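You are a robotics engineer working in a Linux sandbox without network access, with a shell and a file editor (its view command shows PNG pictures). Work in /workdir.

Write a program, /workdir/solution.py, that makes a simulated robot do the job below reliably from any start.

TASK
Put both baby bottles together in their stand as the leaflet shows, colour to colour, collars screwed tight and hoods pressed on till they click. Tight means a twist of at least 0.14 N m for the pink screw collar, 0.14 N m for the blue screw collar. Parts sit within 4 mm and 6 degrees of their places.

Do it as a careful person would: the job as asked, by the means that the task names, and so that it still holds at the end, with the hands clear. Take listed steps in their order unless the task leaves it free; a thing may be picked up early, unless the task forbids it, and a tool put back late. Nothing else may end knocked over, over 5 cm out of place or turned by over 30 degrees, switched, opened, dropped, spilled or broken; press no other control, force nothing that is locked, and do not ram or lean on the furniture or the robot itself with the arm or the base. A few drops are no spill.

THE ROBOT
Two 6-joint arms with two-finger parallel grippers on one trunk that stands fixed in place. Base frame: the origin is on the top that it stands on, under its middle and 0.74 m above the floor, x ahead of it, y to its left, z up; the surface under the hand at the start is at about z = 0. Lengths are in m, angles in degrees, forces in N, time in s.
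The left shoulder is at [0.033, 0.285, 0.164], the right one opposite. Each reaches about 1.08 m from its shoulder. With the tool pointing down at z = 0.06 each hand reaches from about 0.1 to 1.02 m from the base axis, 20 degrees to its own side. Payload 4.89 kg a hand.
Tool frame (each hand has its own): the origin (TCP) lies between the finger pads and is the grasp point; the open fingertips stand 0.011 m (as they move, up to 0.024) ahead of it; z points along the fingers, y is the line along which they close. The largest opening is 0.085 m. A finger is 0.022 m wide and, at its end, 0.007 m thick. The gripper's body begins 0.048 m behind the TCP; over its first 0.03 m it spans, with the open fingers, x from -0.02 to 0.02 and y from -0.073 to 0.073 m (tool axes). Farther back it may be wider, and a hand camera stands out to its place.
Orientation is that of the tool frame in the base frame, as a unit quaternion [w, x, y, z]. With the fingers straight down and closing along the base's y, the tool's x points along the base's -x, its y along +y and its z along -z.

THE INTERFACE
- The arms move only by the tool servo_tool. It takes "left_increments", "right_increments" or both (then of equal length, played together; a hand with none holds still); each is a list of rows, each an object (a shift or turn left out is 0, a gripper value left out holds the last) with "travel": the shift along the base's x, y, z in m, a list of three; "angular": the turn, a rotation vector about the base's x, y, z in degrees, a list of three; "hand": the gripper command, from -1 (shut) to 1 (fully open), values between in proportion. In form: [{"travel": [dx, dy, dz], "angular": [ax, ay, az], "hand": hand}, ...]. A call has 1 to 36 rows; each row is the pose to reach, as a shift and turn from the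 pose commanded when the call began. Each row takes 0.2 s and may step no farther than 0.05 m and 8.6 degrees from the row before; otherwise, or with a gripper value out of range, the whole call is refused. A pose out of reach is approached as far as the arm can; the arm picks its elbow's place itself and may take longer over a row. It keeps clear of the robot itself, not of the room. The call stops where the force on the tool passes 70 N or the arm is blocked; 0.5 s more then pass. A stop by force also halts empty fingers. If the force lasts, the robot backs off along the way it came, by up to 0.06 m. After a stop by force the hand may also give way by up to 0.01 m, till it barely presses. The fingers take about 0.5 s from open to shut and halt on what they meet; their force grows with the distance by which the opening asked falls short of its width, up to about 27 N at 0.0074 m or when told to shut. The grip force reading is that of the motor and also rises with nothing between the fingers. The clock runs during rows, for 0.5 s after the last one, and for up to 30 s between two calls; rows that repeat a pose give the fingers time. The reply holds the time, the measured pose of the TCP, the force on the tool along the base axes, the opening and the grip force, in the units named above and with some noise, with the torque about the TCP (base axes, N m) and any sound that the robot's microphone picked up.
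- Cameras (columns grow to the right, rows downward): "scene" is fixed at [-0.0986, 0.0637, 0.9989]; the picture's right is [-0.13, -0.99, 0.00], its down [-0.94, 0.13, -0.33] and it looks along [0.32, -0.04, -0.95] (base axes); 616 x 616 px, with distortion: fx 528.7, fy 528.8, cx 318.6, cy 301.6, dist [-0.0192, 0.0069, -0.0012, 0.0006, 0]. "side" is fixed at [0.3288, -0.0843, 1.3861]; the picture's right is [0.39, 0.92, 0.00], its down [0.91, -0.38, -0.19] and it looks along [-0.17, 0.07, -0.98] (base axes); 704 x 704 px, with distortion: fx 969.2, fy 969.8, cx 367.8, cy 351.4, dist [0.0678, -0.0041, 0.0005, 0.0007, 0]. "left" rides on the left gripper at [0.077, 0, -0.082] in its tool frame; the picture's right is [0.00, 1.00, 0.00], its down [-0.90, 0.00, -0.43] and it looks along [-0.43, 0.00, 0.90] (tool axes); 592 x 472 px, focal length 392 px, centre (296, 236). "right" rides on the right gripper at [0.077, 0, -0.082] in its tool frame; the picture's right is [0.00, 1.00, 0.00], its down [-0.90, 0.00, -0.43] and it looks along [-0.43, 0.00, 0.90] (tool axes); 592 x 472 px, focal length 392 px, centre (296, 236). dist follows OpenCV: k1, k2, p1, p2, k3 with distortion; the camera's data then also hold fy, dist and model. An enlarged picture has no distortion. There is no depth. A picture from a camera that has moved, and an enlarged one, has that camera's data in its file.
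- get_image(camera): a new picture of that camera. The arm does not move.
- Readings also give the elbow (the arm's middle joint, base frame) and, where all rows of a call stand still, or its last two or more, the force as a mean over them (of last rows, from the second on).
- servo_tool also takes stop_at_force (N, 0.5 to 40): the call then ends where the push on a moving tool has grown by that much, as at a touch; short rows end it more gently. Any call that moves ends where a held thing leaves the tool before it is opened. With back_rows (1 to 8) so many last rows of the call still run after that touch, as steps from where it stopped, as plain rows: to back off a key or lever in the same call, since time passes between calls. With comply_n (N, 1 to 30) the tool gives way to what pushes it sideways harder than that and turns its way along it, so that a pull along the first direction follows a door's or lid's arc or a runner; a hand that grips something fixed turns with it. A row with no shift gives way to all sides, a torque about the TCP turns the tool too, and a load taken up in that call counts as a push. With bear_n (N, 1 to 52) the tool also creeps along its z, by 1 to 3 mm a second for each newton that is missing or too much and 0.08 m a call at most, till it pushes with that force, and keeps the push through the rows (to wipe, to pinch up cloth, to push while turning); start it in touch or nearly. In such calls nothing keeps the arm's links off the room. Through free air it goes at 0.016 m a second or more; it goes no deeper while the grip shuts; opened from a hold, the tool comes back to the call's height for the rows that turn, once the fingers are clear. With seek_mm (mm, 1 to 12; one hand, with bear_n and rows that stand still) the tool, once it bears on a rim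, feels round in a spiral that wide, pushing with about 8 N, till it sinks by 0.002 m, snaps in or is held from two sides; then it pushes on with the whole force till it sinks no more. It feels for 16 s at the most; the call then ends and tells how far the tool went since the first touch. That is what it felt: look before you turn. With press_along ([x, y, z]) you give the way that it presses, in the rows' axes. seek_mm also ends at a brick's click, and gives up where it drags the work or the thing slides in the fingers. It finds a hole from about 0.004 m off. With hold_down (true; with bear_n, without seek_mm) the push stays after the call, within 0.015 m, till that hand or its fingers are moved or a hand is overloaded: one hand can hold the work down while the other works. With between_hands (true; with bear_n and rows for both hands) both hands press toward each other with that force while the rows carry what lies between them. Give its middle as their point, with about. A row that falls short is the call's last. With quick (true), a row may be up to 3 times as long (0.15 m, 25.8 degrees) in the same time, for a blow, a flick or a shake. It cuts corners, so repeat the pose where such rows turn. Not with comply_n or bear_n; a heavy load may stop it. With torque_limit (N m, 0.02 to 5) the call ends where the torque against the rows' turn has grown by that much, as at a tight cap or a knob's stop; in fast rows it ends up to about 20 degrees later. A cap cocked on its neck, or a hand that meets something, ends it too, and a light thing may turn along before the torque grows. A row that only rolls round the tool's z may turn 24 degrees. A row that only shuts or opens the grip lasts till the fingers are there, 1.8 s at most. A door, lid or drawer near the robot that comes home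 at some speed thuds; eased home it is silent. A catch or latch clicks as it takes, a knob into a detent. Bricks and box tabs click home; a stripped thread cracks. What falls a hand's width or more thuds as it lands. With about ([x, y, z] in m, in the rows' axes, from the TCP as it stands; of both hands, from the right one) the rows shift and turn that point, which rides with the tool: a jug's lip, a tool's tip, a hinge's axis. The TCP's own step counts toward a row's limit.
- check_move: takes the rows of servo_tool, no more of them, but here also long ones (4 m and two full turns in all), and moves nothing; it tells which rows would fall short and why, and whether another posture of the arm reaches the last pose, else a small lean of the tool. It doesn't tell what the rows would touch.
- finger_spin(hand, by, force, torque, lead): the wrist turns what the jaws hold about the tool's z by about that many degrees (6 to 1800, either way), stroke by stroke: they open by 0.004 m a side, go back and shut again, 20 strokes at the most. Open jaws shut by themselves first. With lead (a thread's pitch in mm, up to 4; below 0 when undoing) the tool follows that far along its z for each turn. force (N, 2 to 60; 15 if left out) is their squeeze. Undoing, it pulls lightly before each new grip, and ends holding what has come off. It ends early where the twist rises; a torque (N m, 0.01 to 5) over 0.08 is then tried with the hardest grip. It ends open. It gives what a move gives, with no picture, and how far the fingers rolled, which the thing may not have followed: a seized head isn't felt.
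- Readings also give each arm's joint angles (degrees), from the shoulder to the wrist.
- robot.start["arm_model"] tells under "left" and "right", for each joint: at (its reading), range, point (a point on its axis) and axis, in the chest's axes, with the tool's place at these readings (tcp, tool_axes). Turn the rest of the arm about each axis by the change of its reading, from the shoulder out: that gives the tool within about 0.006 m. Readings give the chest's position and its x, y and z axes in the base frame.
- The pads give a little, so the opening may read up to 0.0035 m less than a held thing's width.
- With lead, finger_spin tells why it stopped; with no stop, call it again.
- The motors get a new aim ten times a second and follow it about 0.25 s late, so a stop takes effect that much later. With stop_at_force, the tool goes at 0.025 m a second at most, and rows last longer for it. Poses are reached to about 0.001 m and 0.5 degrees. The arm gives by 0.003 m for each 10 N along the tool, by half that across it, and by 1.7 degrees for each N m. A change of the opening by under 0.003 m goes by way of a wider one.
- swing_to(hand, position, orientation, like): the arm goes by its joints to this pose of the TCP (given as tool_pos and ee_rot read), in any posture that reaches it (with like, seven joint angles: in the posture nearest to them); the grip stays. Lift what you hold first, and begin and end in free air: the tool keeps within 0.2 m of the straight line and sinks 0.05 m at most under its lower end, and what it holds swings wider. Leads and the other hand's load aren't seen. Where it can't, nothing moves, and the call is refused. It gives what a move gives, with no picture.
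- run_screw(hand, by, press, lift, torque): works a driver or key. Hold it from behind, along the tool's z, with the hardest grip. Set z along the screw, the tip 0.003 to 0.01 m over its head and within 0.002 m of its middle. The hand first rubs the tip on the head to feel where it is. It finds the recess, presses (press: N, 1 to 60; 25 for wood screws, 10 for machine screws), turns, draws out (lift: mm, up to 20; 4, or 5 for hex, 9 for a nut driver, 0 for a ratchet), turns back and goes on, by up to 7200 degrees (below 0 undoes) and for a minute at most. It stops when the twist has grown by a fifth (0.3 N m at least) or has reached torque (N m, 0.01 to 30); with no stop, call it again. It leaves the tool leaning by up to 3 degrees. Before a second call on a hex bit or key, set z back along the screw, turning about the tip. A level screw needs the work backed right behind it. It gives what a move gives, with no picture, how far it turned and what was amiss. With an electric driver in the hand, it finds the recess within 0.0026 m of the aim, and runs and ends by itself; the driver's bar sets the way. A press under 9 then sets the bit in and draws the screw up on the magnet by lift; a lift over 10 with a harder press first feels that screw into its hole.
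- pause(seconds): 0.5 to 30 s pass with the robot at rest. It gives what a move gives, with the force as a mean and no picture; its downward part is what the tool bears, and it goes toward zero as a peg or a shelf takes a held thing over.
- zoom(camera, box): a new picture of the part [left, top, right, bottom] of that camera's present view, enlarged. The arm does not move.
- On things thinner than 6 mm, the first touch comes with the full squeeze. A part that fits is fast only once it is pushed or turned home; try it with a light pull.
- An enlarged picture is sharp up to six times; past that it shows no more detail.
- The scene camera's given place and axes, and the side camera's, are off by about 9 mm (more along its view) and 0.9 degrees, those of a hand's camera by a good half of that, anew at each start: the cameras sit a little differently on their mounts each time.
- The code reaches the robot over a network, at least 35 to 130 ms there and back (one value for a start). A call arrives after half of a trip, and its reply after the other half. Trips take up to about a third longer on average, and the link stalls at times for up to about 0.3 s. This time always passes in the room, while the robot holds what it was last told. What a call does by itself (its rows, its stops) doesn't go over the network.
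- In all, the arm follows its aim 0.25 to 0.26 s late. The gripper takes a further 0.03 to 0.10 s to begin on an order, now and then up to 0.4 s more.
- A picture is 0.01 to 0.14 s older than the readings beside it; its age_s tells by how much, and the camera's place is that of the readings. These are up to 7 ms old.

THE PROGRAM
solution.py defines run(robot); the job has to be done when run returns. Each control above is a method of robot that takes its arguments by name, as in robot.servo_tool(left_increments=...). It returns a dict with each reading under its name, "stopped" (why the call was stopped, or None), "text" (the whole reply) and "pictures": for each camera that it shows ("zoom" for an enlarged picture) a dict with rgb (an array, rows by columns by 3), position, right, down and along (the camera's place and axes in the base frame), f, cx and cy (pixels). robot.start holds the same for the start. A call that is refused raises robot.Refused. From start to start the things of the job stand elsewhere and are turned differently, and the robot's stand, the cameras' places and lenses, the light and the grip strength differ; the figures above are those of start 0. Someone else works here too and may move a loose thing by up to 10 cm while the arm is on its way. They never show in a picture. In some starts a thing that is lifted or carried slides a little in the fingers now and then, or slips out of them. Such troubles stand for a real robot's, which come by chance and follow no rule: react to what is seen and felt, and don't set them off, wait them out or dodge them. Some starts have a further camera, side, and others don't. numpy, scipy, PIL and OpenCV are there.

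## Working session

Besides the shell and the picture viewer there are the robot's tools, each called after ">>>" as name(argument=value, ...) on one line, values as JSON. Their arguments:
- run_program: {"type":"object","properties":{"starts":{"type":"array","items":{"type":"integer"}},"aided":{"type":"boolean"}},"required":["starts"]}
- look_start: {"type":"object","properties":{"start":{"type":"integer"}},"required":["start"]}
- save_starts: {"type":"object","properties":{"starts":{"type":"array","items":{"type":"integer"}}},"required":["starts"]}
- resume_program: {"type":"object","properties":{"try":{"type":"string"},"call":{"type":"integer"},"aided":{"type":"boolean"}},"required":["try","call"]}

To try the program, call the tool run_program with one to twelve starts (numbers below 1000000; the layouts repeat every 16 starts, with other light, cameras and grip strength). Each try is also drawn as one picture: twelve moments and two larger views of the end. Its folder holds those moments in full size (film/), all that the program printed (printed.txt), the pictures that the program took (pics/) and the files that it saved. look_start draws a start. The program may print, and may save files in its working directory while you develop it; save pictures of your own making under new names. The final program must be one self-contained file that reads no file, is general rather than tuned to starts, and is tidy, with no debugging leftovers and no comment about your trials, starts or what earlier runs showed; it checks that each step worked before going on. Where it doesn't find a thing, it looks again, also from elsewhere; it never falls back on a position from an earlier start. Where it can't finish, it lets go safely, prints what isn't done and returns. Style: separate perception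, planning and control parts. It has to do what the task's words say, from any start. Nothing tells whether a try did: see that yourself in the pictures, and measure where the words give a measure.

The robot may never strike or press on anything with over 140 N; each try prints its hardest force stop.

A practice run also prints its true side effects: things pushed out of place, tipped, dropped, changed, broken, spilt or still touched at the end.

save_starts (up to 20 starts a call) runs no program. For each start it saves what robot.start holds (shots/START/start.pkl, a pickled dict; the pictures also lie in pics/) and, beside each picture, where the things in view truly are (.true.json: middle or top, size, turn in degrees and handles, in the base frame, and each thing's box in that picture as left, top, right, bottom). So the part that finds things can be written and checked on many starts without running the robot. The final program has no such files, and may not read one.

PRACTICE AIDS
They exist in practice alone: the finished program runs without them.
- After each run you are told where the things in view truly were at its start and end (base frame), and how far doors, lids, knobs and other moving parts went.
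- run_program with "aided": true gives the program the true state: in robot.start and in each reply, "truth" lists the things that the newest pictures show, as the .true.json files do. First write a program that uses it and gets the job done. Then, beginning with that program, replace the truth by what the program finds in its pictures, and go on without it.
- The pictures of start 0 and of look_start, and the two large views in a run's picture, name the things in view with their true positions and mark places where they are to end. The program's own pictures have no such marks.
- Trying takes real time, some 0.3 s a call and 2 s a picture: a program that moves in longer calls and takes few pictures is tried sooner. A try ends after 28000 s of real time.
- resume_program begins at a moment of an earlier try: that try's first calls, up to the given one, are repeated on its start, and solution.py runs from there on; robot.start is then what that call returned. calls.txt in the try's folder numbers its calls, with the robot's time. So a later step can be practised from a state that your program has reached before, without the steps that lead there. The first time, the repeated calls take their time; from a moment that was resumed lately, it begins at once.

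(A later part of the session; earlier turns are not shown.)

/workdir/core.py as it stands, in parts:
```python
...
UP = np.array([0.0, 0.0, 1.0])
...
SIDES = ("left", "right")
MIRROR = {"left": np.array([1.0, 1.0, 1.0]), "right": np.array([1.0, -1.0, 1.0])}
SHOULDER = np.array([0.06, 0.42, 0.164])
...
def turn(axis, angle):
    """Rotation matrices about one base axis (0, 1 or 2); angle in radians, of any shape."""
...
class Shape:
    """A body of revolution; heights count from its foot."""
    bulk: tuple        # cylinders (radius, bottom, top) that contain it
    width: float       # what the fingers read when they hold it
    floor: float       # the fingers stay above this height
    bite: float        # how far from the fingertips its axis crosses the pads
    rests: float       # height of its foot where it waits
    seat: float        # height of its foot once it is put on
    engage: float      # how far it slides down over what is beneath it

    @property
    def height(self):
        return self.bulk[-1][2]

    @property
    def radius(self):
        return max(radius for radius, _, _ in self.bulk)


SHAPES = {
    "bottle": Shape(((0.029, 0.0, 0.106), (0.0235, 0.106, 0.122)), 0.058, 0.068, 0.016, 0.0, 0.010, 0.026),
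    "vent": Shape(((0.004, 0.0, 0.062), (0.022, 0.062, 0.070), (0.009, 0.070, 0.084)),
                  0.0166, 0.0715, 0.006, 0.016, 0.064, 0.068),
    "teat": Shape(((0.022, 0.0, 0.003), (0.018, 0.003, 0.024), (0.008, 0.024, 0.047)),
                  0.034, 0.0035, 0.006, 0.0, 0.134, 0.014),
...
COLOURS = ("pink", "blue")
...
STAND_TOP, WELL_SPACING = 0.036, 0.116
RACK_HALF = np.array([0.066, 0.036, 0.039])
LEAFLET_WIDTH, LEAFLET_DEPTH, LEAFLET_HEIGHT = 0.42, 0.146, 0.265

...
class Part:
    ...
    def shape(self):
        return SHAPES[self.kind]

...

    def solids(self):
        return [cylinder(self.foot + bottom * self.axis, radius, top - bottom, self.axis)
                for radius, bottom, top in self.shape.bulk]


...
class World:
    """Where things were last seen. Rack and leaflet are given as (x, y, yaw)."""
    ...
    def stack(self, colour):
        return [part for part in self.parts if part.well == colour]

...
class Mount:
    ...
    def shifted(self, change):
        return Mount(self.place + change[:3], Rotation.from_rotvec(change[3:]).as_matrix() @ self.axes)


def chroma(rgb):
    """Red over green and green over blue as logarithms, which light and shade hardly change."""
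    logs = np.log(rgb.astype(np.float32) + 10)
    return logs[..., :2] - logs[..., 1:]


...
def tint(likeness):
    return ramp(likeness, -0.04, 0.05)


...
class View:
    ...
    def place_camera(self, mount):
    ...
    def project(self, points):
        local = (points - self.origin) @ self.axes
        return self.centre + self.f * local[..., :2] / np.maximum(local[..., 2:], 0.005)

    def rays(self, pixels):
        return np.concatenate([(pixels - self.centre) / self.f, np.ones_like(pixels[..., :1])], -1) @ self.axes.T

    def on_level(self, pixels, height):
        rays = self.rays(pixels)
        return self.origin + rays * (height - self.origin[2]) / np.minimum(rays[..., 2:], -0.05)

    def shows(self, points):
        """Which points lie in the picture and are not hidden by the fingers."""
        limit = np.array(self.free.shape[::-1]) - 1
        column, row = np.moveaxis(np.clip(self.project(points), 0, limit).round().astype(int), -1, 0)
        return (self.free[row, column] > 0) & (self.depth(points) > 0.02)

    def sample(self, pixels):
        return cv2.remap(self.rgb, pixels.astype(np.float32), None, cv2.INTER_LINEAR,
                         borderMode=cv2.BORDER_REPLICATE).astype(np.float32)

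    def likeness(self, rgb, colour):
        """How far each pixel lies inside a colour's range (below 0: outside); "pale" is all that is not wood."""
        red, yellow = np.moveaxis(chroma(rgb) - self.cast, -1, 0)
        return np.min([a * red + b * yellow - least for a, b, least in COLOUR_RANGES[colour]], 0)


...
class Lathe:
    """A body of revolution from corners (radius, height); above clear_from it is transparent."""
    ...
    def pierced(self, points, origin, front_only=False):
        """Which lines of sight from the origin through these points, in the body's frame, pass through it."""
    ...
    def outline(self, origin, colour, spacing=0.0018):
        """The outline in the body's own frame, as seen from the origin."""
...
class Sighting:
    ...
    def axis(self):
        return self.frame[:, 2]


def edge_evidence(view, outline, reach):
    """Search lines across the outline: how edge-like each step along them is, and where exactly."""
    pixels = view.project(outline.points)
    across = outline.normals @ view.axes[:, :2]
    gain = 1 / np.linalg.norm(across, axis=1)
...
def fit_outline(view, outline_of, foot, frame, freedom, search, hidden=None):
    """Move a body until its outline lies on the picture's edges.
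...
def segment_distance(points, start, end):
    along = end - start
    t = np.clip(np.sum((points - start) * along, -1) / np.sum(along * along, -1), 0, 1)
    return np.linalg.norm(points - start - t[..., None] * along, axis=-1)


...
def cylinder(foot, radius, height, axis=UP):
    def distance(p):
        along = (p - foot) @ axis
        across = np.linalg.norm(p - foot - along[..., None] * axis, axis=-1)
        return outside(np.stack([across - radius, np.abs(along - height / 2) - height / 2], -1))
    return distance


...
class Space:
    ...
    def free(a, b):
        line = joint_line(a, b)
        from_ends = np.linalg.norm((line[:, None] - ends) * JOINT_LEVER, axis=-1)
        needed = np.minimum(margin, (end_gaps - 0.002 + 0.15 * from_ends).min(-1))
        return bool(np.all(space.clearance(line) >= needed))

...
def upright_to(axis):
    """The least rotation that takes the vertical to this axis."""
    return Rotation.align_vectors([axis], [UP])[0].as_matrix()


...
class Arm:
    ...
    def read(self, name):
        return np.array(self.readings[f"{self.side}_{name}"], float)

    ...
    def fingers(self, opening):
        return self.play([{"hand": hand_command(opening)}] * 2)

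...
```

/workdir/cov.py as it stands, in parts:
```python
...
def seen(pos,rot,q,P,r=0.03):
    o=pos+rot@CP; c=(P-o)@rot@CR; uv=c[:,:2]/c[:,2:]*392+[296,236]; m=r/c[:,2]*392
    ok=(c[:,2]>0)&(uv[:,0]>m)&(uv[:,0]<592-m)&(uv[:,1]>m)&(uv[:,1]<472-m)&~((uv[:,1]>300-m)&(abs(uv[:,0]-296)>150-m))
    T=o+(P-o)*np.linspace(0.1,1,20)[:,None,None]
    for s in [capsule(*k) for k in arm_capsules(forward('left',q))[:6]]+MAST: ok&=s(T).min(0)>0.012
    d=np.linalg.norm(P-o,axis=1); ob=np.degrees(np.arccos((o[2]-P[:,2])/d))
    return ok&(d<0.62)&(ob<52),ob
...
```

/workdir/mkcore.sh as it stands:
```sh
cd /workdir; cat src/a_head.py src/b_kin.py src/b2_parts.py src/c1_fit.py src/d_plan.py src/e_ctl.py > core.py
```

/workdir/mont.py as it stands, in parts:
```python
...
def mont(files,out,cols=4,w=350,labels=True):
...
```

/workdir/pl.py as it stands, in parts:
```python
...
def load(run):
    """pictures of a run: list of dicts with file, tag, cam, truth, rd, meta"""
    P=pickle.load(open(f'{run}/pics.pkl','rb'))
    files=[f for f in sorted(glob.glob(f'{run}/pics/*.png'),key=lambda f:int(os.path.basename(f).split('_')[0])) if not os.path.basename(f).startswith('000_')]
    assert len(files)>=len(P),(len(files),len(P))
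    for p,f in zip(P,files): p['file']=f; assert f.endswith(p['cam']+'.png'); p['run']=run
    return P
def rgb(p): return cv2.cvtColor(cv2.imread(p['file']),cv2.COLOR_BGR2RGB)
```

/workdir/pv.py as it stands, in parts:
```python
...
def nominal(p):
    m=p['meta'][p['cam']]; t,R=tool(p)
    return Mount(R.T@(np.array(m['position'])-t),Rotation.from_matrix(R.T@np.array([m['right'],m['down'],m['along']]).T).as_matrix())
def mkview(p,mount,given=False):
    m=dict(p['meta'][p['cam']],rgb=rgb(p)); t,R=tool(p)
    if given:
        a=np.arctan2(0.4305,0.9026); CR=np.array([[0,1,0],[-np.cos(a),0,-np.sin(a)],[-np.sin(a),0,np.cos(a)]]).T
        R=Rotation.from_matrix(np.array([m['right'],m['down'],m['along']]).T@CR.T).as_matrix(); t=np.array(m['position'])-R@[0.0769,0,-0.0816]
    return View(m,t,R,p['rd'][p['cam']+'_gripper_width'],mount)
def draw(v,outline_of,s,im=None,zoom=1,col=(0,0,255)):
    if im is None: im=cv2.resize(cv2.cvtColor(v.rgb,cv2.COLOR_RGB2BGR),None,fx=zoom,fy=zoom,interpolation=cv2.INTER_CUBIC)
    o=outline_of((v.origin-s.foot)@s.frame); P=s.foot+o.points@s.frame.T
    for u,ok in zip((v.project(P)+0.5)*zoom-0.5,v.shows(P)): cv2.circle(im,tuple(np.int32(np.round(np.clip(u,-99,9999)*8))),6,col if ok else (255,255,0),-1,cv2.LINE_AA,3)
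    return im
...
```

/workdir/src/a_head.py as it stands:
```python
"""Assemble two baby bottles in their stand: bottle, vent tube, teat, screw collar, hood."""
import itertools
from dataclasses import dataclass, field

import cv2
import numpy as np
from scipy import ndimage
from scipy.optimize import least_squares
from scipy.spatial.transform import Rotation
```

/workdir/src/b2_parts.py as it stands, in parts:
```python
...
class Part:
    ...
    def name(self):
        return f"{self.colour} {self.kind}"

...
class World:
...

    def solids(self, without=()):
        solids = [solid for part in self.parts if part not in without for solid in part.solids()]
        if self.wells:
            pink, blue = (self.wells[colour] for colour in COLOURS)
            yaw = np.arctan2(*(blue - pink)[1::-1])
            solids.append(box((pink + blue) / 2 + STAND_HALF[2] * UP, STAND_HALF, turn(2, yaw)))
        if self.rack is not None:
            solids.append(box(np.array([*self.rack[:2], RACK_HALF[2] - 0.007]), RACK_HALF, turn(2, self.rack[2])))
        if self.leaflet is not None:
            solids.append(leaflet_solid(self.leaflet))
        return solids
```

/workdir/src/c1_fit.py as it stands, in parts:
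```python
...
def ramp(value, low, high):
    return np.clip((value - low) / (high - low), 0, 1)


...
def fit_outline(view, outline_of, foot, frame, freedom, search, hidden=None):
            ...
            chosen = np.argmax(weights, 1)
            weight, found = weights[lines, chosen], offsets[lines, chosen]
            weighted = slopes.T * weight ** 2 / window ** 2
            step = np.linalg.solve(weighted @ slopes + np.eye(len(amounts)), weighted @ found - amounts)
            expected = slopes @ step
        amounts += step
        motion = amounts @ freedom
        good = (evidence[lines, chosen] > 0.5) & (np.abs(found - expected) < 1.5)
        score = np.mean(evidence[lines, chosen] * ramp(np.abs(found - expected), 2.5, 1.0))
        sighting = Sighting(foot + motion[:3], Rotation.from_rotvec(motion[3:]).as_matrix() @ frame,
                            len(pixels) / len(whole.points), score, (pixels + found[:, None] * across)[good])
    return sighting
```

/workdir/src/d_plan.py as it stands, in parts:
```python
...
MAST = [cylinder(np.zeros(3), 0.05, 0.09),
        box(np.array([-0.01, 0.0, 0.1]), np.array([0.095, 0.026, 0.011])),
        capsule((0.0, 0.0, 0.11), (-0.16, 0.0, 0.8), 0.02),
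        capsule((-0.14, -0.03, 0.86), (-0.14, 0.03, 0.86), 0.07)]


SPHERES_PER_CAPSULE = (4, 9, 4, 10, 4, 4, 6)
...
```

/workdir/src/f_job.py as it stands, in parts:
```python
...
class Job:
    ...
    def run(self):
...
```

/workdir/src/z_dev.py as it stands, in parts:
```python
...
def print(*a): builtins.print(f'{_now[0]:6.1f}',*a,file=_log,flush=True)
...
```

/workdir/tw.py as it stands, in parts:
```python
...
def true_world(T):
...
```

```bash
cd /workdir; cat > src/c2_find.py <<'E'
# ======================================================================================
# Perception: finding the things
# ======================================================================================
PROFILES = {kind: Lathe(np.array(corners) / 1000, clear_from) for kind, clear_from, corners in (
    ("bottle", 41.5 / 1000, [(27, 0), (29.1, 2.9), (29.1, 41.5), (29, 90.4), (27.4, 97.8), (23.3, 105), (22.5, 121.3)]),
    ("vent", np.inf, [(4.1, 0), (4.5, 62), (17, 62), (17, 68), (21.8, 68), (21.8, 69.6), (8.4, 70), (8.4, 83), (7.4, 84)]),
    ("teat", np.inf, [(21.9, 0), (21.9, 2.3), (18.2, 3), (18.5, 8.1), (16.9, 15.5), (12.7, 21.8), (7.3, 27.1), (6.2, 30.7),
                      (6, 36.1), (6.8, 41.3), (5.7, 45), (2.4, 47.2)]),
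    ("collar", np.inf, [(27.8, 0), (28, 0.9), (27.8, 20), (23.5, 20), (23.6, 24.9), (22.4, 26.2)]),
    ("hood", np.inf, [(27.2, 0), (27.4, 12), (27, 23.7), (25.6, 35.4), (21, 46.8), (13, 50), (5, 51)]))}
RING_RADIUS = 0.038
RING = Lathe([(RING_RADIUS, STAND_TOP - 0.0001), (RING_RADIUS, STAND_TOP)])
# Where each kind shows its colour from above: height over the table, inner and outer radius.
PATCHES = {"bottle": (0.02, 0.0, 0.032), "vent": (0.086, 0.0, 0.022), "teat": (0.01, 0.0, 0.021),
           "collar": (0.02, 0.0, 0.028), "hood": (0.03, 0.0, 0.028), "ring": (STAND_TOP, 0.028, RING_RADIUS)}
WOOD_CHROMA, STAND_CHROMA = np.array([0.17, 0.28]), np.array([-0.05, -0.01])
GRID_STEP = 0.003
TABLE_GRID = np.moveaxis(np.mgrid[-0.12:0.6:GRID_STEP, -0.6:0.6:GRID_STEP, 0:1], 0, -1)[:, :, 0]
SHIFTS = np.eye(6)[:3]
SURE = 0.4


def wood_cast(views):
    """A camera's colour cast, from the table top that fills most of its pictures."""
    pixels = np.vstack([chroma(view.rgb[::4, ::4])[view.free[::4, ::4] > 0] for view in views])
    wood = np.median(pixels[pixels[:, 1] > np.median(pixels[:, 1]) - 0.05], 0)
    return wood - WOOD_CHROMA


def stand_cast(views, wells):
    """A camera's colour cast, from the plain grey between the stand's rings."""
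    middle = np.mean(list(wells.values()), 0) + STAND_TOP * UP
    patch = np.moveaxis(np.mgrid[-3:4, -3:4], 0, -1)
    greys = [chroma(view.sample(view.project(middle) + patch)).mean((0, 1)) for view in views if view.shows(middle)]
    return np.median(greys, 0) - STAND_CHROMA


def colour_peaks(views, colour, patch, count):
    """Places on the table over which the pictures show a patch of this colour, likeliest first."""
    level, inner, outer = patch
    points = TABLE_GRID + level * UP
    radius = np.hypot(*np.mgrid[-18:19, -18:19]) * GRID_STEP
    inside, around = (radius >= inner) & (radius <= outer), (radius > outer + 0.004) & (radius < outer + 0.014)
    kernel = np.float32(inside / inside.sum() - 0.7 * around / around.sum())
    responses = [cv2.filter2D(np.float32(view.shows(points) * tint(view.likeness(view.sample(view.project(points)), colour))),
                              -1, kernel) for view in views]
    response = np.sort(responses, 0)[-2:].mean(0)
    peaks = (response == ndimage.maximum_filter(response, 9)) & (response > 0.06)
    return TABLE_GRID[peaks][np.argsort(-response[peaks])[:count]]


def hidden_by(view, parts, floor=-np.inf):
    """A test for points that lie behind one of the parts or below a level."""
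    def hidden(points):
        result = points[:, 2] < floor
        for part in parts:
            middle = part.foot + part.shape.height / 2 * part.axis
            if segment_distance(middle, view.origin, points).min() < 0.07:
                frame = upright_to(part.axis)
                result |= PROFILES[part.kind].pierced((points - part.foot) @ frame, (view.origin - part.foot) @ frame, True)
        return result
    return hidden


def fit_part(view, part, freedom, search, others=()):
    """Fit a part's outline, starting from where it is thought to be."""
    floor = STAND_TOP if part.well else RACK_TOP if part.in_rack else -np.inf
    return fit_outline(view, lambda origin: PROFILES[part.kind].outline(origin, part.colour), part.foot,
                       upright_to(part.axis), freedom, search,
                       hidden_by(view, [other_part for other_part in others if other_part is not part], floor))


def fit_ring(view, colour, well, freedom, search, others=()):
    return fit_outline(view, lambda origin: RING.outline(origin, colour), well, np.eye(3), freedom, search,
                       hidden_by(view, others))


def find_stand(views):
    """The two wells, from a picture that shows both rings the right distance apart; None if none does."""
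    best, wells = SURE, None
    for view in views:
        rings = [[fit_ring(view, colour, seed, SHIFTS[:2] * 0.02, 0.015)
                  for seed in colour_peaks([view], colour, PATCHES["ring"], 3)] for colour in COLOURS]
        for pink, blue in itertools.product(*rings):
            score = min(ring.score * ring.seen for ring in (pink, blue))
            if score > best and abs(np.linalg.norm(pink.foot - blue.foot) - WELL_SPACING) < 0.008:
                best, wells = score, {"pink": pink.foot, "blue": blue.foot}
    return wells


def wells_at(pose):
    along = WELL_SPACING / 2 * turn(2, pose[2])[:, 0]
    middle = np.array([*pose[:2], 0.0])
    return {"pink": middle - along, "blue": middle + along}


def stand_pose(wells):
    pink, blue = (wells[colour] for colour in COLOURS)
    return np.array([*(pink + blue)[:2] / 2, np.arctan2(*(blue - pink)[1::-1])])


def calibrate(views, mount, wells):
    """The camera's mount and the wells that agree best with the rings in all pictures, and the misfit in pixels."""
    rings = [(view, colour, fit_ring(view, colour, wells[colour], SHIFTS * 0.02, 0.025))
             for view in views for colour in COLOURS]
    rings = [(view, colour, ring.edges) for view, colour, ring in rings if ring.score > 0.6 and ring.seen > 0.5]
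    if len(rings) < 5:
        return mount, wells, np.inf

    def misfits(x):
        moved, places = mount.shifted(x[:6]), wells_at(x[6:])
        rows = []
        for view, colour, edges in rings:
            origin = view.position + view.rot @ moved.place
            rays = np.column_stack([(edges - view.centre) / view.f, np.ones(len(edges))]) @ (view.rot @ moved.axes).T
            depth = (STAND_TOP - origin[2]) / rays[:, 2]
            radius = np.linalg.norm((origin + rays * depth[:, None] - places[colour])[:, :2], axis=1)
            rows.append((radius - RING_RADIUS) * view.f / depth)
        return rows

    x = least_squares(lambda x: np.concatenate(misfits(x) + [x[:3] / 0.0025, x[3:6] / 0.005]),
                      np.concatenate([np.zeros(6), stand_pose(wells)]), loss="soft_l1", f_scale=0.5, x_scale=0.001).x
    return mount.shifted(x[:6]), wells_at(x[6:]), max(np.median(np.abs(row)) for row in misfits(x))


def find_leaflet(views):
    """Pose of the leaflet, from where its pale face ends against the table; None if it is not seen."""
    pale = [tint(view.likeness(view.rgb, "pale")) for view in views]
    slope = np.array([LEAFLET_DEPTH, 0.0, LEAFLET_HEIGHT]) / np.hypot(LEAFLET_DEPTH, LEAFLET_HEIGHT)
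    sideways = np.array([0.0, 1.0, 0.0])
    edge = [(y * sideways, slope, (1, 0, 0)) for y in np.linspace(-0.19, 0.19, 12)]
    edge += [(sign * LEAFLET_WIDTH / 2 * sideways + s * slope, -sign * sideways, -sign * sideways)
             for sign in (-1, 1) for s in (0.02, 0.04, 0.06, 0.08)]
    points, inward, backward = np.swapaxes(np.array(edge, float), 0, 1)

    def contrast(poses, gap):
        probes = np.stack([points + gap * inward, points - gap * backward])
        probes = np.einsum("nij,abj->nabi", turn(2, poses[:, 2]), probes) + poses[:, None, None] * (1, 1, 0)
        total, count = 0.0, 0
        for view, image in zip(views, pale):
            column, row = view.cell(probes)
            shown = view.shows(probes).all(1)
            values = image[row, column]
            total, count = total + shown * (values[:, 0] - values[:, 1]), count + shown
        return np.mean(total / np.maximum(count, 1), 1)

    pose, score = np.array([0.38, 0.0, 0.0]), 0.0
    for step, counts in ((0.016, (12, 22, 7)), (0.006, (3, 4, 3)), (0.002, (3, 3, 3))):
        axes = [np.arange(-n, n + 1) * size for n, size in zip(counts, (step, step, 5 * step))]
        poses = pose + np.array(list(itertools.product(*axes)))
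        scores = np.concatenate([contrast(chunk, 1.5 * step) for chunk in np.array_split(poses, len(poses) // 2000 + 1)])
        pose, score = poses[np.argmax(scores)], scores.max()
    return pose if score > 0.3 else None


def confirm(views, part, others):
    """Move a guessed part to where the pictures agree on it; returns how well the best two bear it out."""
    def best_two(freedom, search):
        sightings = [fit_part(view, part, freedom, search, others) for view in views if view.shows(part.foot + 0.02 * UP)]
        return sorted(sightings, key=lambda sighting: -sighting.weight)[:2]

    first = best_two(SHIFTS[:2] * 0.01, 0.015)
    if not first or first[0].weight < SURE / 2:
        return 0.0
    part.foot = np.average([sighting.foot for sighting in first], 0, [sighting.weight ** 2 for sighting in first])
    return sum(sighting.weight for sighting in best_two(SHIFTS[:2] * 0.0005, 0.0)) / 2


def find_upright(views, wanted, world):
    """Standing parts for the wanted (kind, colour) pairs; those that no picture shows are left out."""
    guesses = []
    taken = [part.foot for part in world.parts] + list(world.wells.values())
    for kind, colour in set(wanted):
        for seed in colour_peaks(views, colour, PATCHES[kind], 6):
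            if all(np.linalg.norm((seed - place)[:2]) > 0.035 for place in taken):
                guess = Part(kind, colour, seed + SHAPES[kind].rests * UP)
                guesses.append((confirm(views, guess, world.parts), guess))
    found, wanted = [], list(wanted)
    for score, guess in sorted(guesses, key=lambda pair: -pair[0]):
        apart = all(np.linalg.norm((guess.foot - part.foot)[:2]) > 0.035 for part in found)
        if score > SURE / 2 and apart and (guess.kind, guess.colour) in wanted:
            wanted.remove((guess.kind, guess.colour))
            found.append(guess)
    return found


E
python3 - <<'E'
import re
p='/workdir/src/c1_fit.py'; s=open(p).read()
s=s.replace('''    def on_level(self, pixels, height):
        rays = self.rays(pixels)
        return self.origin + rays * (height - self.origin[2]) / np.minimum(rays[..., 2:], -0.05)

    def shows(self, points):
        """Which points lie in the picture and are not hidden by the fingers."""
        limit = np.array(self.free.shape[::-1]) - 1
        column, row = np.moveaxis(np.clip(self.project(points), 0, limit).round().astype(int), -1, 0)
''','''    def cell(self, points):
        """Column and row of the pixel nearest to each point."""
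        limit = np.array(self.free.shape[::-1]) - 1
        return np.moveaxis(np.clip(self.project(points), 0, limit).round().astype(int), -1, 0)

    def shows(self, points):
        """Which points lie in the picture and are not hidden by the fingers."""
        column, row = self.cell(points)
''')
s=s.replace('''    def rays(self, pixels):
        return np.concatenate([(pixels - self.centre) / self.f, np.ones_like(pixels[..., :1])], -1) @ self.axes.T

''','')
s=s.replace('''        return self.frame[:, 2]

''','''        return self.frame[:, 2]

    @property
    def weight(self):
        return self.score * min(1.0, self.seen / 0.6)

''')
open(p,'w').write(s)
p='/workdir/src/b2_parts.py'; s=open(p).read()
s=s.replace('''RACK_HALF = np.array([0.066, 0.036, 0.039])
''','''RACK_HALF, RACK_TOP = np.array([0.066, 0.036, 0.039]), 0.078
''')
s=s.replace('''    def solids(self):
        return [cylinder(self.foot''','''    @property
    def in_rack(self):
        return self.kind == "vent" and self.well is None and abs(self.foot[2] - self.shape.rests) < 0.002 and self.axis[2] > 0.98

    def solids(self):
        return [cylinder(self.foot''')
open(p,'w').write(s)
E
echo 'cd /workdir; cat src/a_head.py src/b_kin.py src/b2_parts.py src/c1_fit.py src/c2_find.py src/d_plan.py src/e_ctl.py > core.py' > mkcore.sh; sh mkcore.sh
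cat > ts.py <<'E'
from pv import *
import sys,time
WANT=[(k,c) for k in ('bottle','collar','hood') for c in COLOURS]+[('vent','green'),('teat','yellow')]*2
def survey(run,verbose=True):
    P=[p for p in load(run) if p['tag']=='survey']; T=true_world(P[-1]['truth']); W=World(); V=[]; M={}; K={}
    t0=time.process_time()
    for s in SIDES:
        Q=[p for p in P if p['cam']==s]; m=nominal(Q[0]); vs=[mkview(p,m) for p in Q]; c=wood_cast(vs[:3])
        for v in vs: v.cast=c
        w=find_stand(vs[:3]); m,w,mis=calibrate(vs,m,w); c2=stand_cast(vs,w)
        for v in vs: v.cast=c2; v.place_camera(m)
        if verbose: print(run[5:],s,'cast',c,c2-c,'mis %.2f'%mis,'wells',np.concatenate([(w[k]-T.wells[k])[:2] for k in COLOURS]).round(4)*1000)
        W.wells=w; V+=vs[:3]; M[s]=m; K[s]=c2
    if not verbose: return M,K
    t1=time.process_time(); L=find_leaflet(V); t2=time.process_time()
    print('  leaflet',None if L is None else ((L-T.leaflet+[0,0,np.pi])%(2*np.pi)-[0,0,np.pi]+[np.pi,np.pi,np.pi])%(2*np.pi)-np.pi)
    F=find_upright(V,WANT,W); t3=time.process_time()
    print('  parts',len(F),[(f.name,round(1000*min(np.linalg.norm((f.foot-q.foot)[:2]) for q in T.parts if q.name==f.name),1)) for f in F],'cpu %.1f %.1f %.1f'%(t1-t0,t2-t1,t3-t2))
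if __name__=='__main__':
    for r in sys.argv[1:]: survey(r)
E
python3 ts.py runs/018* runs/017_start3 runs/015_start1
```

```text
018_start0 left cast [0.018 0.013] [-0.015 -0.046] mis 0.15 wells [ 0.3  0.2 -0.4  0.3]
018_start0 right cast [0.017 0.017] [-0.016 -0.039] mis 0.30 wells [ 0.4  0.4 -0.4  0.5]
  leaflet [ 0.003  0.    -0.005]
  parts 9 [('pink hood', np.float64(0.1)), ('green vent', np.float64(0.4)), ('blue collar', np.float64(0.6)), ('green vent', np.float64(0.2)), ('pink collar', np.float64(0.4)), ('blue hood', np.float64(0.3)), ('yellow teat', np.float64(0.3)), ('yellow teat', np.float64(0.3)), ('blue bottle', np.float64(0.3))] cpu 1.5 0.9 4.2
018_start5 left cast [0.048 0.068] [-0.016 -0.052] mis 0.35 wells [ 0.2 -0.2  0.3 -0.2]
018_start5 right cast [0.081 0.071] [-0.015 -0.044] mis 0.20 wells [ 0.7 -0.3  0.4 -0.3]
  leaflet [0.002 0.001 0.005]
  parts 8 [('pink hood', np.float64(0.3)), ('green vent', np.float64(0.5)), ('blue collar', np.float64(0.5)), ('green vent', np.float64(0.9)), ('pink collar', np.float64(0.9)), ('blue hood', np.float64(0.4)), ('yellow teat', np.float64(0.7)), ('yellow teat', np.float64(0.5))] cpu 1.0 0.6 5.0
018_start6 left cast [0.027 0.056] [-0.017 -0.048] mis 0.24 wells [0.2 0.2 0.2 0.2]
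018_start6 right cast [0.03  0.061] [-0.015 -0.046] mis 0.37 wells [ 0.3  0.3 -0.   0.4]
  leaflet [ 0.002  0.001 -0.01 ]
  parts 10 [('pink hood', np.float64(0.9)), ('blue collar', np.float64(0.7)), ('green vent', np.float64(0.1)), ('green vent', np.float64(0.8)), ('pink collar', np.float64(0.5)), ('blue hood', np.float64(0.7)), ('pink bottle', np.float64(1.0)), ('yellow teat', np.float64(0.1)), ('yellow teat', np.float64(0.8)), ('blue bottle', np.float64(402.8))] cpu 1.0 0.7 4.0
018_start7 left cast [0.01  0.078] [-0.02  -0.062] mis 0.18 wells [1.  0.6 0.  0.1]
018_start7 right cast [0.041 0.088] [-0.016 -0.046] mis 0.41 wells [ 1.   0.3  0.1 -0.1]
  leaflet [0.002 0.    0.   ]
  parts 9 [('pink hood', np.float64(0.4)), ('green vent', np.float64(0.3)), ('blue collar', np.float64(0.9)), ('green vent', np.float64(0.6)), ('pink collar', np.float64(0.4)), ('blue bottle', np.float64(0.8)), ('yellow teat', np.float64(1.2)), ('yellow teat', np.float64(0.4)), ('blue hood', np.float64(0.6))] cpu 0.9 0.6 3.7
017_start3 left cast [0.014 0.048] [-0.01  -0.046] mis 0.26 wells [-0.3  0.2  0.1  0.1]
017_start3 right cast [0.004 0.024] [-0.017 -0.03 ] mis 0.22 wells [-0.3 -0.   0.2 -0.2]
  leaflet [ 0.002 -0.002  0.007]
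  parts 9 [('pink hood', np.float64(0.8)), ('green vent', np.float64(0.7)), ('pink bottle', np.float64(1.2)), ('green vent', np.float64(0.3)), ('blue bottle', np.float64(0.4)), ('blue collar', np.float64(1.0)), ('pink collar', np.float64(1.0)), ('yellow teat', np.float64(1.0)), ('yellow teat', np.float64(1.3))] cpu 0.8 0.5 3.3
015_start1 left cast [-0.033  0.052] [-0.013 -0.047] mis 0.24 wells [ 0.8 -0.2 -0.2  0.3]
015_start1 right cast [-0.023  0.01 ] [-0.013 -0.038] mis 0.21 wells [ 0.9 -0.2 -0.7  0.7]
  leaflet [ 0.001 -0.002 -0.002]
  parts 10 [('green vent', np.float64(0.4)), ('green vent', np.float64(0.6)), ('pink collar', np.float64(1.1)), ('pink bottle', np.float64(2.0)), ('blue bottle', np.float64(1.5)), ('yellow teat', np.float64(0.7)), ('blue collar', np.float64(1.9)), ('blue hood', np.float64(2.7)), ('pink hood', np.float64(2.3)), ('yellow teat', np.float64(0.2))] cpu 0.9 0.5 3.5
```

```bash
cd /workdir; python3 - <<'E'
p='/workdir/src/c2_find.py'; s=open(p).read()
a=s.index('def stand_cast'); b=s.index('def colour_peaks')
s=s[:a]+s[b:]
s=s.replace('WOOD_CHROMA, STAND_CHROMA = np.array([0.17, 0.28]), np.array([-0.05, -0.01])','WOOD_CHROMA = np.array([0.186, 0.325])')
open(p,'w').write(s)
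p='/workdir/ts.py'; s=open(p).read()
s=s.replace('c2=stand_cast(vs,w)','c2=c').replace("'cast',c,c2-c,","'cast',c,").replace("round(1000*min(np.linalg.norm((f.foot-q.foot)[:2]) for q in T.parts if q.name==f.name),1)","float(round(1000*min(np.linalg.norm((f.foot-q.foot)[:2]) for q in T.parts if q.name==f.name),1))")
open(p,'w').write(s)
E
sh mkcore.sh; cat > ts2.py <<'E'
from ts import *
ims=[]
for run in sys.argv[1:]:
    M,K=survey(run,False); P=[p for p in load(run) if p['tag']=='survey']; T=true_world(P[-1]['truth']); V=[]
    for s in SIDES:
        for p in [p for p in P if p['cam']==s][:3]:
            v=mkview(p,M[s]); v.cast=K[s]; V.append(v)
    for q in T.parts:
        q.foot[2]=q.shape.rests
        if q.kind not in('bottle','hood'): continue
        seeds=colour_peaks(V,q.colour,PATCHES[q.kind],12); d=np.linalg.norm(seeds[:,:2]-q.foot[:2],axis=1)
        out=[]
        for v in V:
            if v.shows(q.foot+0.02*UP):
                s=fit_part(v,q,SHIFTS[:2]*0.002,0.002); out.append('%.2f/%.2f'%(s.score,s.seen))
                if q.kind=='bottle':
                    im=draw(v,lambda o:PROFILES[q.kind].outline(o,q.colour),s,zoom=2); c=(v.project(q.foot+0.07*UP)*2).astype(int); im=np.pad(im,((200,200),(200,200),(0,0))); c=np.clip(c,0,[1184,944]); ims.append(im[c[1]+70:c[1]+330,c[0]+70:c[0]+330])
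        print(run[5:],q.name,'seed rank',d.argmin(),'d %.0f'%(d.min()*1000),out)
mont(ims[:24],'/tmp/m.png',8,230)
E
python3 ts2.py runs/018* runs/017_start3
```

```text
018_start0 pink bottle seed rank 0 d 117 ['0.83/1.00', '0.80/1.00', '0.78/1.00']
018_start0 blue bottle seed rank 2 d 11 ['0.68/1.00', '0.69/1.00', '0.72/1.00', '0.70/0.61', '0.63/1.00', '0.78/0.52']
018_start0 pink hood seed rank 0 d 2 ['0.97/1.00', '0.96/1.00', '0.96/1.00', '1.00/1.00']
018_start0 blue hood seed rank 0 d 2 ['0.74/1.00', '0.78/1.00', '0.92/1.00']
018_start5 pink bottle seed rank 10 d 8 ['0.81/0.60', '0.79/1.00', '0.83/1.00', '0.76/1.00']
018_start5 blue bottle seed rank 1 d 248 ['0.48/1.00', '0.50/1.00', '0.56/1.00', '0.67/1.00', '0.90/0.42']
018_start5 pink hood seed rank 0 d 3 ['0.96/0.54', '0.99/1.00', '0.99/1.00', '0.98/1.00']
018_start5 blue hood seed rank 0 d 2 ['0.69/1.00', '0.76/1.00', '0.99/1.00']
018_start6 pink bottle seed rank 2 d 9 ['0.86/1.00', '0.82/0.81', '0.84/1.00']
018_start6 blue bottle seed rank 1 d 324 ['0.70/1.00', '0.73/1.00', '0.46/1.00', '0.74/0.66']
018_start6 pink hood seed rank 0 d 2 ['0.94/0.33', '0.95/1.00', '0.97/1.00', '1.00/1.00']
018_start6 blue hood seed rank 0 d 2 ['0.75/1.00', '0.77/1.00', '1.00/1.00']
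018_start7 pink bottle seed rank 0 d 143 ['0.83/1.00', '0.85/1.00', '0.83/1.00']
018_start7 blue bottle seed rank 2 d 15 ['0.73/1.00', '0.76/1.00', '0.72/1.00', '0.74/0.76']
018_start7 pink hood seed rank 0 d 2 ['0.97/1.00', '0.97/1.00', '0.96/1.00']
018_start7 blue hood seed rank 0 d 1 ['0.66/1.00', '0.79/1.00']
017_start3 pink bottle seed rank 1 d 14 ['0.78/1.00', '0.75/1.00', '0.83/0.56']
017_start3 blue bottle seed rank 0 d 17 ['0.23/0.53', '0.51/1.00', '0.80/0.36']
017_start3 pink hood seed rank 0 d 4 ['1.00/0.77', '0.96/1.00', '0.96/1.00']
017_start3 blue hood seed rank 7 d 171 ['0.31/0.58']
```

View /tmp/m.png

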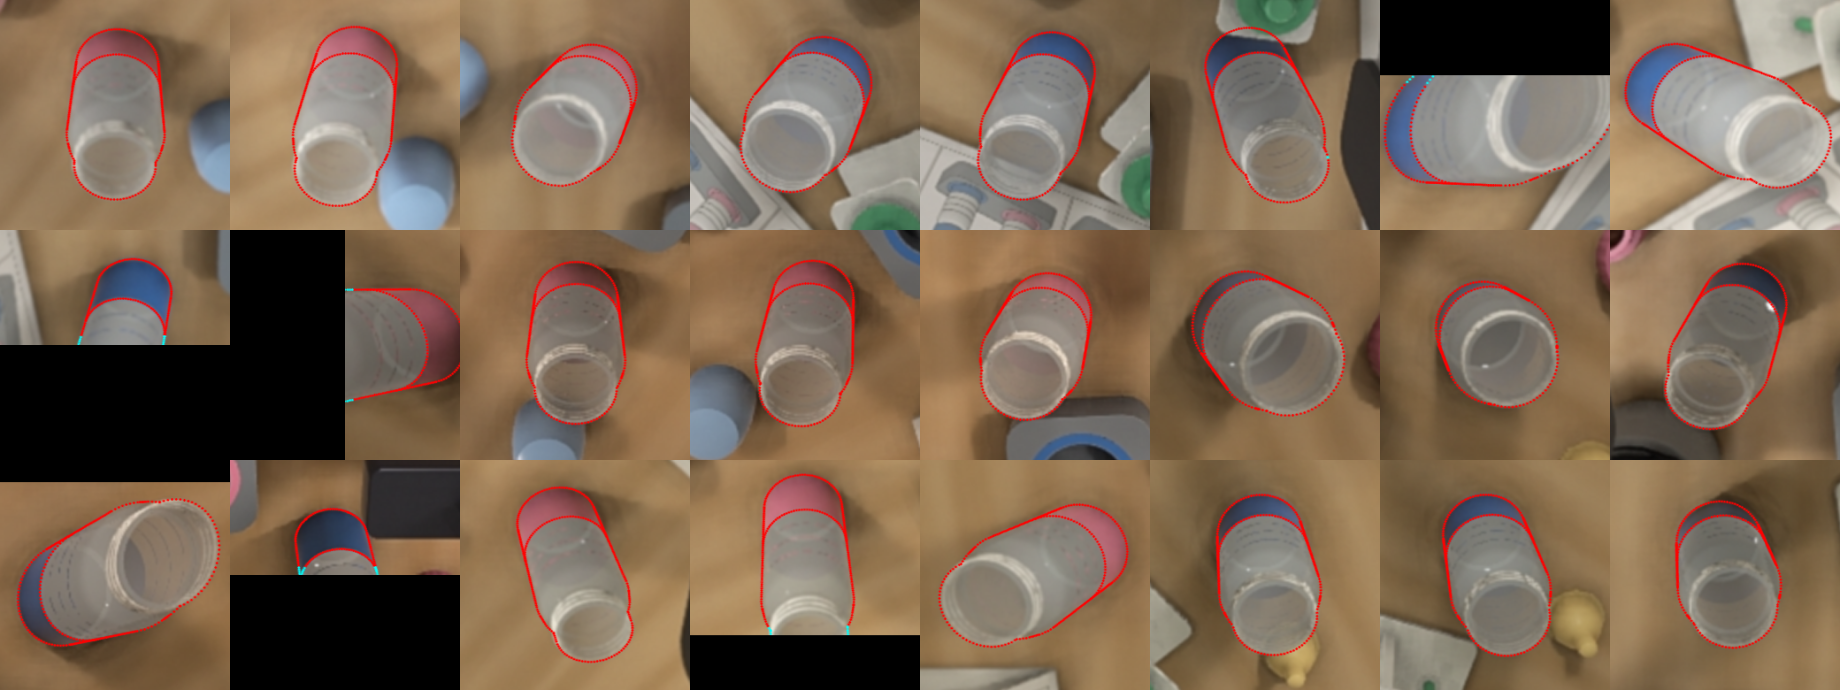

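```bash
cd /workdir; python3 - <<'E'
p='/workdir/src/c2_find.py'; s=open(p).read()
s=s.replace('''# Where each kind shows its colour from above: height over the table, inner and outer radius.
PATCHES = {"bottle": (0.02, 0.0, 0.032), ''','''# Where each kind shows as a round patch from above: height over the table, inner and outer radius.
PATCHES = {"bottle": (0.075, 0.0, 0.032), ''')
s=s.replace('''def colour_peaks(views, colour, patch, count):''','''def colour_peaks(views, colour, patch, count, solids=()):''')
s=s.replace('''    return TABLE_GRID[peaks][np.argsort(-response[peaks])[:count]]
''','''    places = TABLE_GRID[peaks][np.argsort(-response[peaks])]
    for solid in solids:
        places = places[solid(places + 0.01 * UP) > 0.005]
    return places[:count]
''')
s=s.replace('''    taken = [part.foot for part in world.parts] + list(world.wells.values())
    for kind, colour in set(wanted):
        for seed in colour_peaks(views, colour, PATCHES[kind], 6):
            if all(np.linalg.norm((seed - place)[:2]) > 0.035 for place in taken):
                guess = Part(kind, colour, seed + SHAPES[kind].rests * UP)
                guesses.append((confirm(views, guess, world.parts), guess))
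''','''    solids = world.solids(with_rack=False) + MAST + ARM_BASES
    for kind, colour in set(wanted):
        shade, count = ("pale", 14) if kind == "bottle" else (colour, 5)
        for seed in colour_peaks(views, shade, PATCHES[kind], count, solids):
            guess = Part(kind, colour, seed + SHAPES[kind].rests * UP)
            guesses.append((confirm(views, guess, world.parts), guess))
''')
s=s.replace('''            found.append(guess)
''','''            found.append(guess); guess.score = score
        elif apart: found_false.append((round(score,2),guess.name))
''').replace('def find_upright','found_false=[]\ndef find_upright')
open(p,'w').write(s)
p='/workdir/src/b2_parts.py'; s=open(p).read()
s=s.replace('def solids(self, without=()):','def solids(self, without=(), with_rack=True):').replace('if self.rack is not None:','if with_rack and self.rack is not None:')
open(p,'w').write(s)
p='/workdir/src/d_plan.py'; s=open(p).read()
s=s.replace('''0.03, 0.86), 0.07)]

''','''0.03, 0.86), 0.07)]
ARM_BASES = [cylinder(SHOULDER * MIRROR[side] * (1, 1, 0), 0.075, SHOULDER[2]) for side in SIDES]
''')
open(p,'w').write(s)
p='/workdir/src/c1_fit.py'; s=open(p).read()
s=s.replace('''        score = np.mean(evidence[lines, chosen] * ramp(np.abs(found - expected), 2.5, 1.0))
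''','''        borne = evidence[lines, chosen] * ramp(np.abs(found - expected), 2.5, 1.0)
        shares = [borne[outline.colours == colour].mean() for colour in set(outline.colours)]
        score = np.prod(shares) ** (1 / len(shares))
''')
open(p,'w').write(s)
p='/workdir/ts.py'; s=open(p).read()
s=s.replace("    F=find_upright(V,WANT,W)","    W.leaflet=L; found_false.clear(); F=find_upright(V,WANT,W)").replace("[(f.name,float(","[(f.name[0]+f.kind[:3],float(round(f.score,2)),float(").replace("'cpu %.1f","found_false[:1],'cpu %.1f").replace("if verbose: print(run","if verbose and mis>0.45: print(run").replace("print('  leaflet',","print(run[5:],'leaflet',")
open(p,'w').write(s)
E
sh mkcore.sh; python3 ts.py runs/018* runs/017_start3 runs/015_start1
```

```text
018_start0 leaflet [ 0.003  0.    -0.005]
  parts 10 [('phoo', 0.98, 0.2), ('gven', 0.97, 0.6), ('bcol', 0.96, 0.6), ('gven', 0.95, 0.2), ('pcol', 0.92, 0.4), ('bhoo', 0.84, 0.3), ('pbot', 0.81, 0.9), ('ytea', 0.77, 0.3), ('ytea', 0.76, 0.4), ('bbot', 0.73, 0.4)] [(np.float64(0.14), 'blue collar')] cpu 1.7 0.8 5.4
018_start5 leaflet [0.002 0.001 0.005]
  parts 10 [('phoo', 0.99, 0.3), ('gven', 0.97, 0.5), ('bcol', 0.97, 0.5), ('gven', 0.96, 0.9), ('pcol', 0.9, 0.9), ('bhoo', 0.88, 0.4), ('pbot', 0.84, 0.5), ('ytea', 0.72, 0.8), ('ytea', 0.67, 0.5), ('bbot', 0.63, 0.1)] [(np.float64(0.15), 'blue collar')] cpu 1.3 0.6 6.1
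018_start6 leaflet [ 0.002  0.001 -0.01 ]
  parts 10 [('phoo', 0.98, 0.9), ('bcol', 0.98, 0.7), ('gven', 0.96, 0.1), ('gven', 0.92, 0.8), ('pcol', 0.9, 0.5), ('bhoo', 0.88, 0.7), ('pbot', 0.84, 1.0), ('bbot', 0.75, 0.9), ('ytea', 0.72, 0.1), ('ytea', 0.71, 0.7)] [(np.float64(0.14), 'blue hood')] cpu 1.1 0.6 6.6
018_start7 leaflet [0.002 0.    0.   ]
  parts 10 [('gven', 0.97, 0.3), ('phoo', 0.96, 0.4), ('bcol', 0.96, 0.9), ('gven', 0.95, 0.6), ('pcol', 0.94, 0.4), ('pbot', 0.84, 0.7), ('bbot', 0.76, 0.7), ('ytea', 0.75, 1.2), ('ytea', 0.73, 0.5), ('bhoo', 0.72, 0.6)] [(np.float64(0.15), 'blue collar')] cpu 1.2 0.7 6.2
017_start3 leaflet [ 0.002 -0.002  0.007]
  parts 9 [('phoo', 0.98, 0.7), ('gven', 0.94, 0.7), ('pbot', 0.77, 1.3), ('gven', 0.75, 0.2), ('bcol', 0.48, 1.0), ('pcol', 0.45, 1.0), ('bbot', 0.39, 0.7), ('ytea', 0.37, 1.0), ('ytea', 0.32, 1.5)] [(np.float64(0.41), 'pink bottle')] cpu 1.0 0.6 4.3
015_start1 leaflet [ 0.001 -0.002 -0.002]
  parts 10 [('gven', 0.93, 0.4), ('pcol', 0.91, 1.1), ('gven', 0.9, 0.6), ('pbot', 0.87, 2.0), ('bbot', 0.73, 1.4), ('ytea', 0.66, 0.7), ('bcol', 0.48, 1.9), ('phoo', 0.45, 2.3), ('bhoo', 0.4, 2.6), ('ytea', 0.31, 0.2)] [(np.float64(0.12), 'blue hood')] cpu 1.2 0.7 4.7
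```

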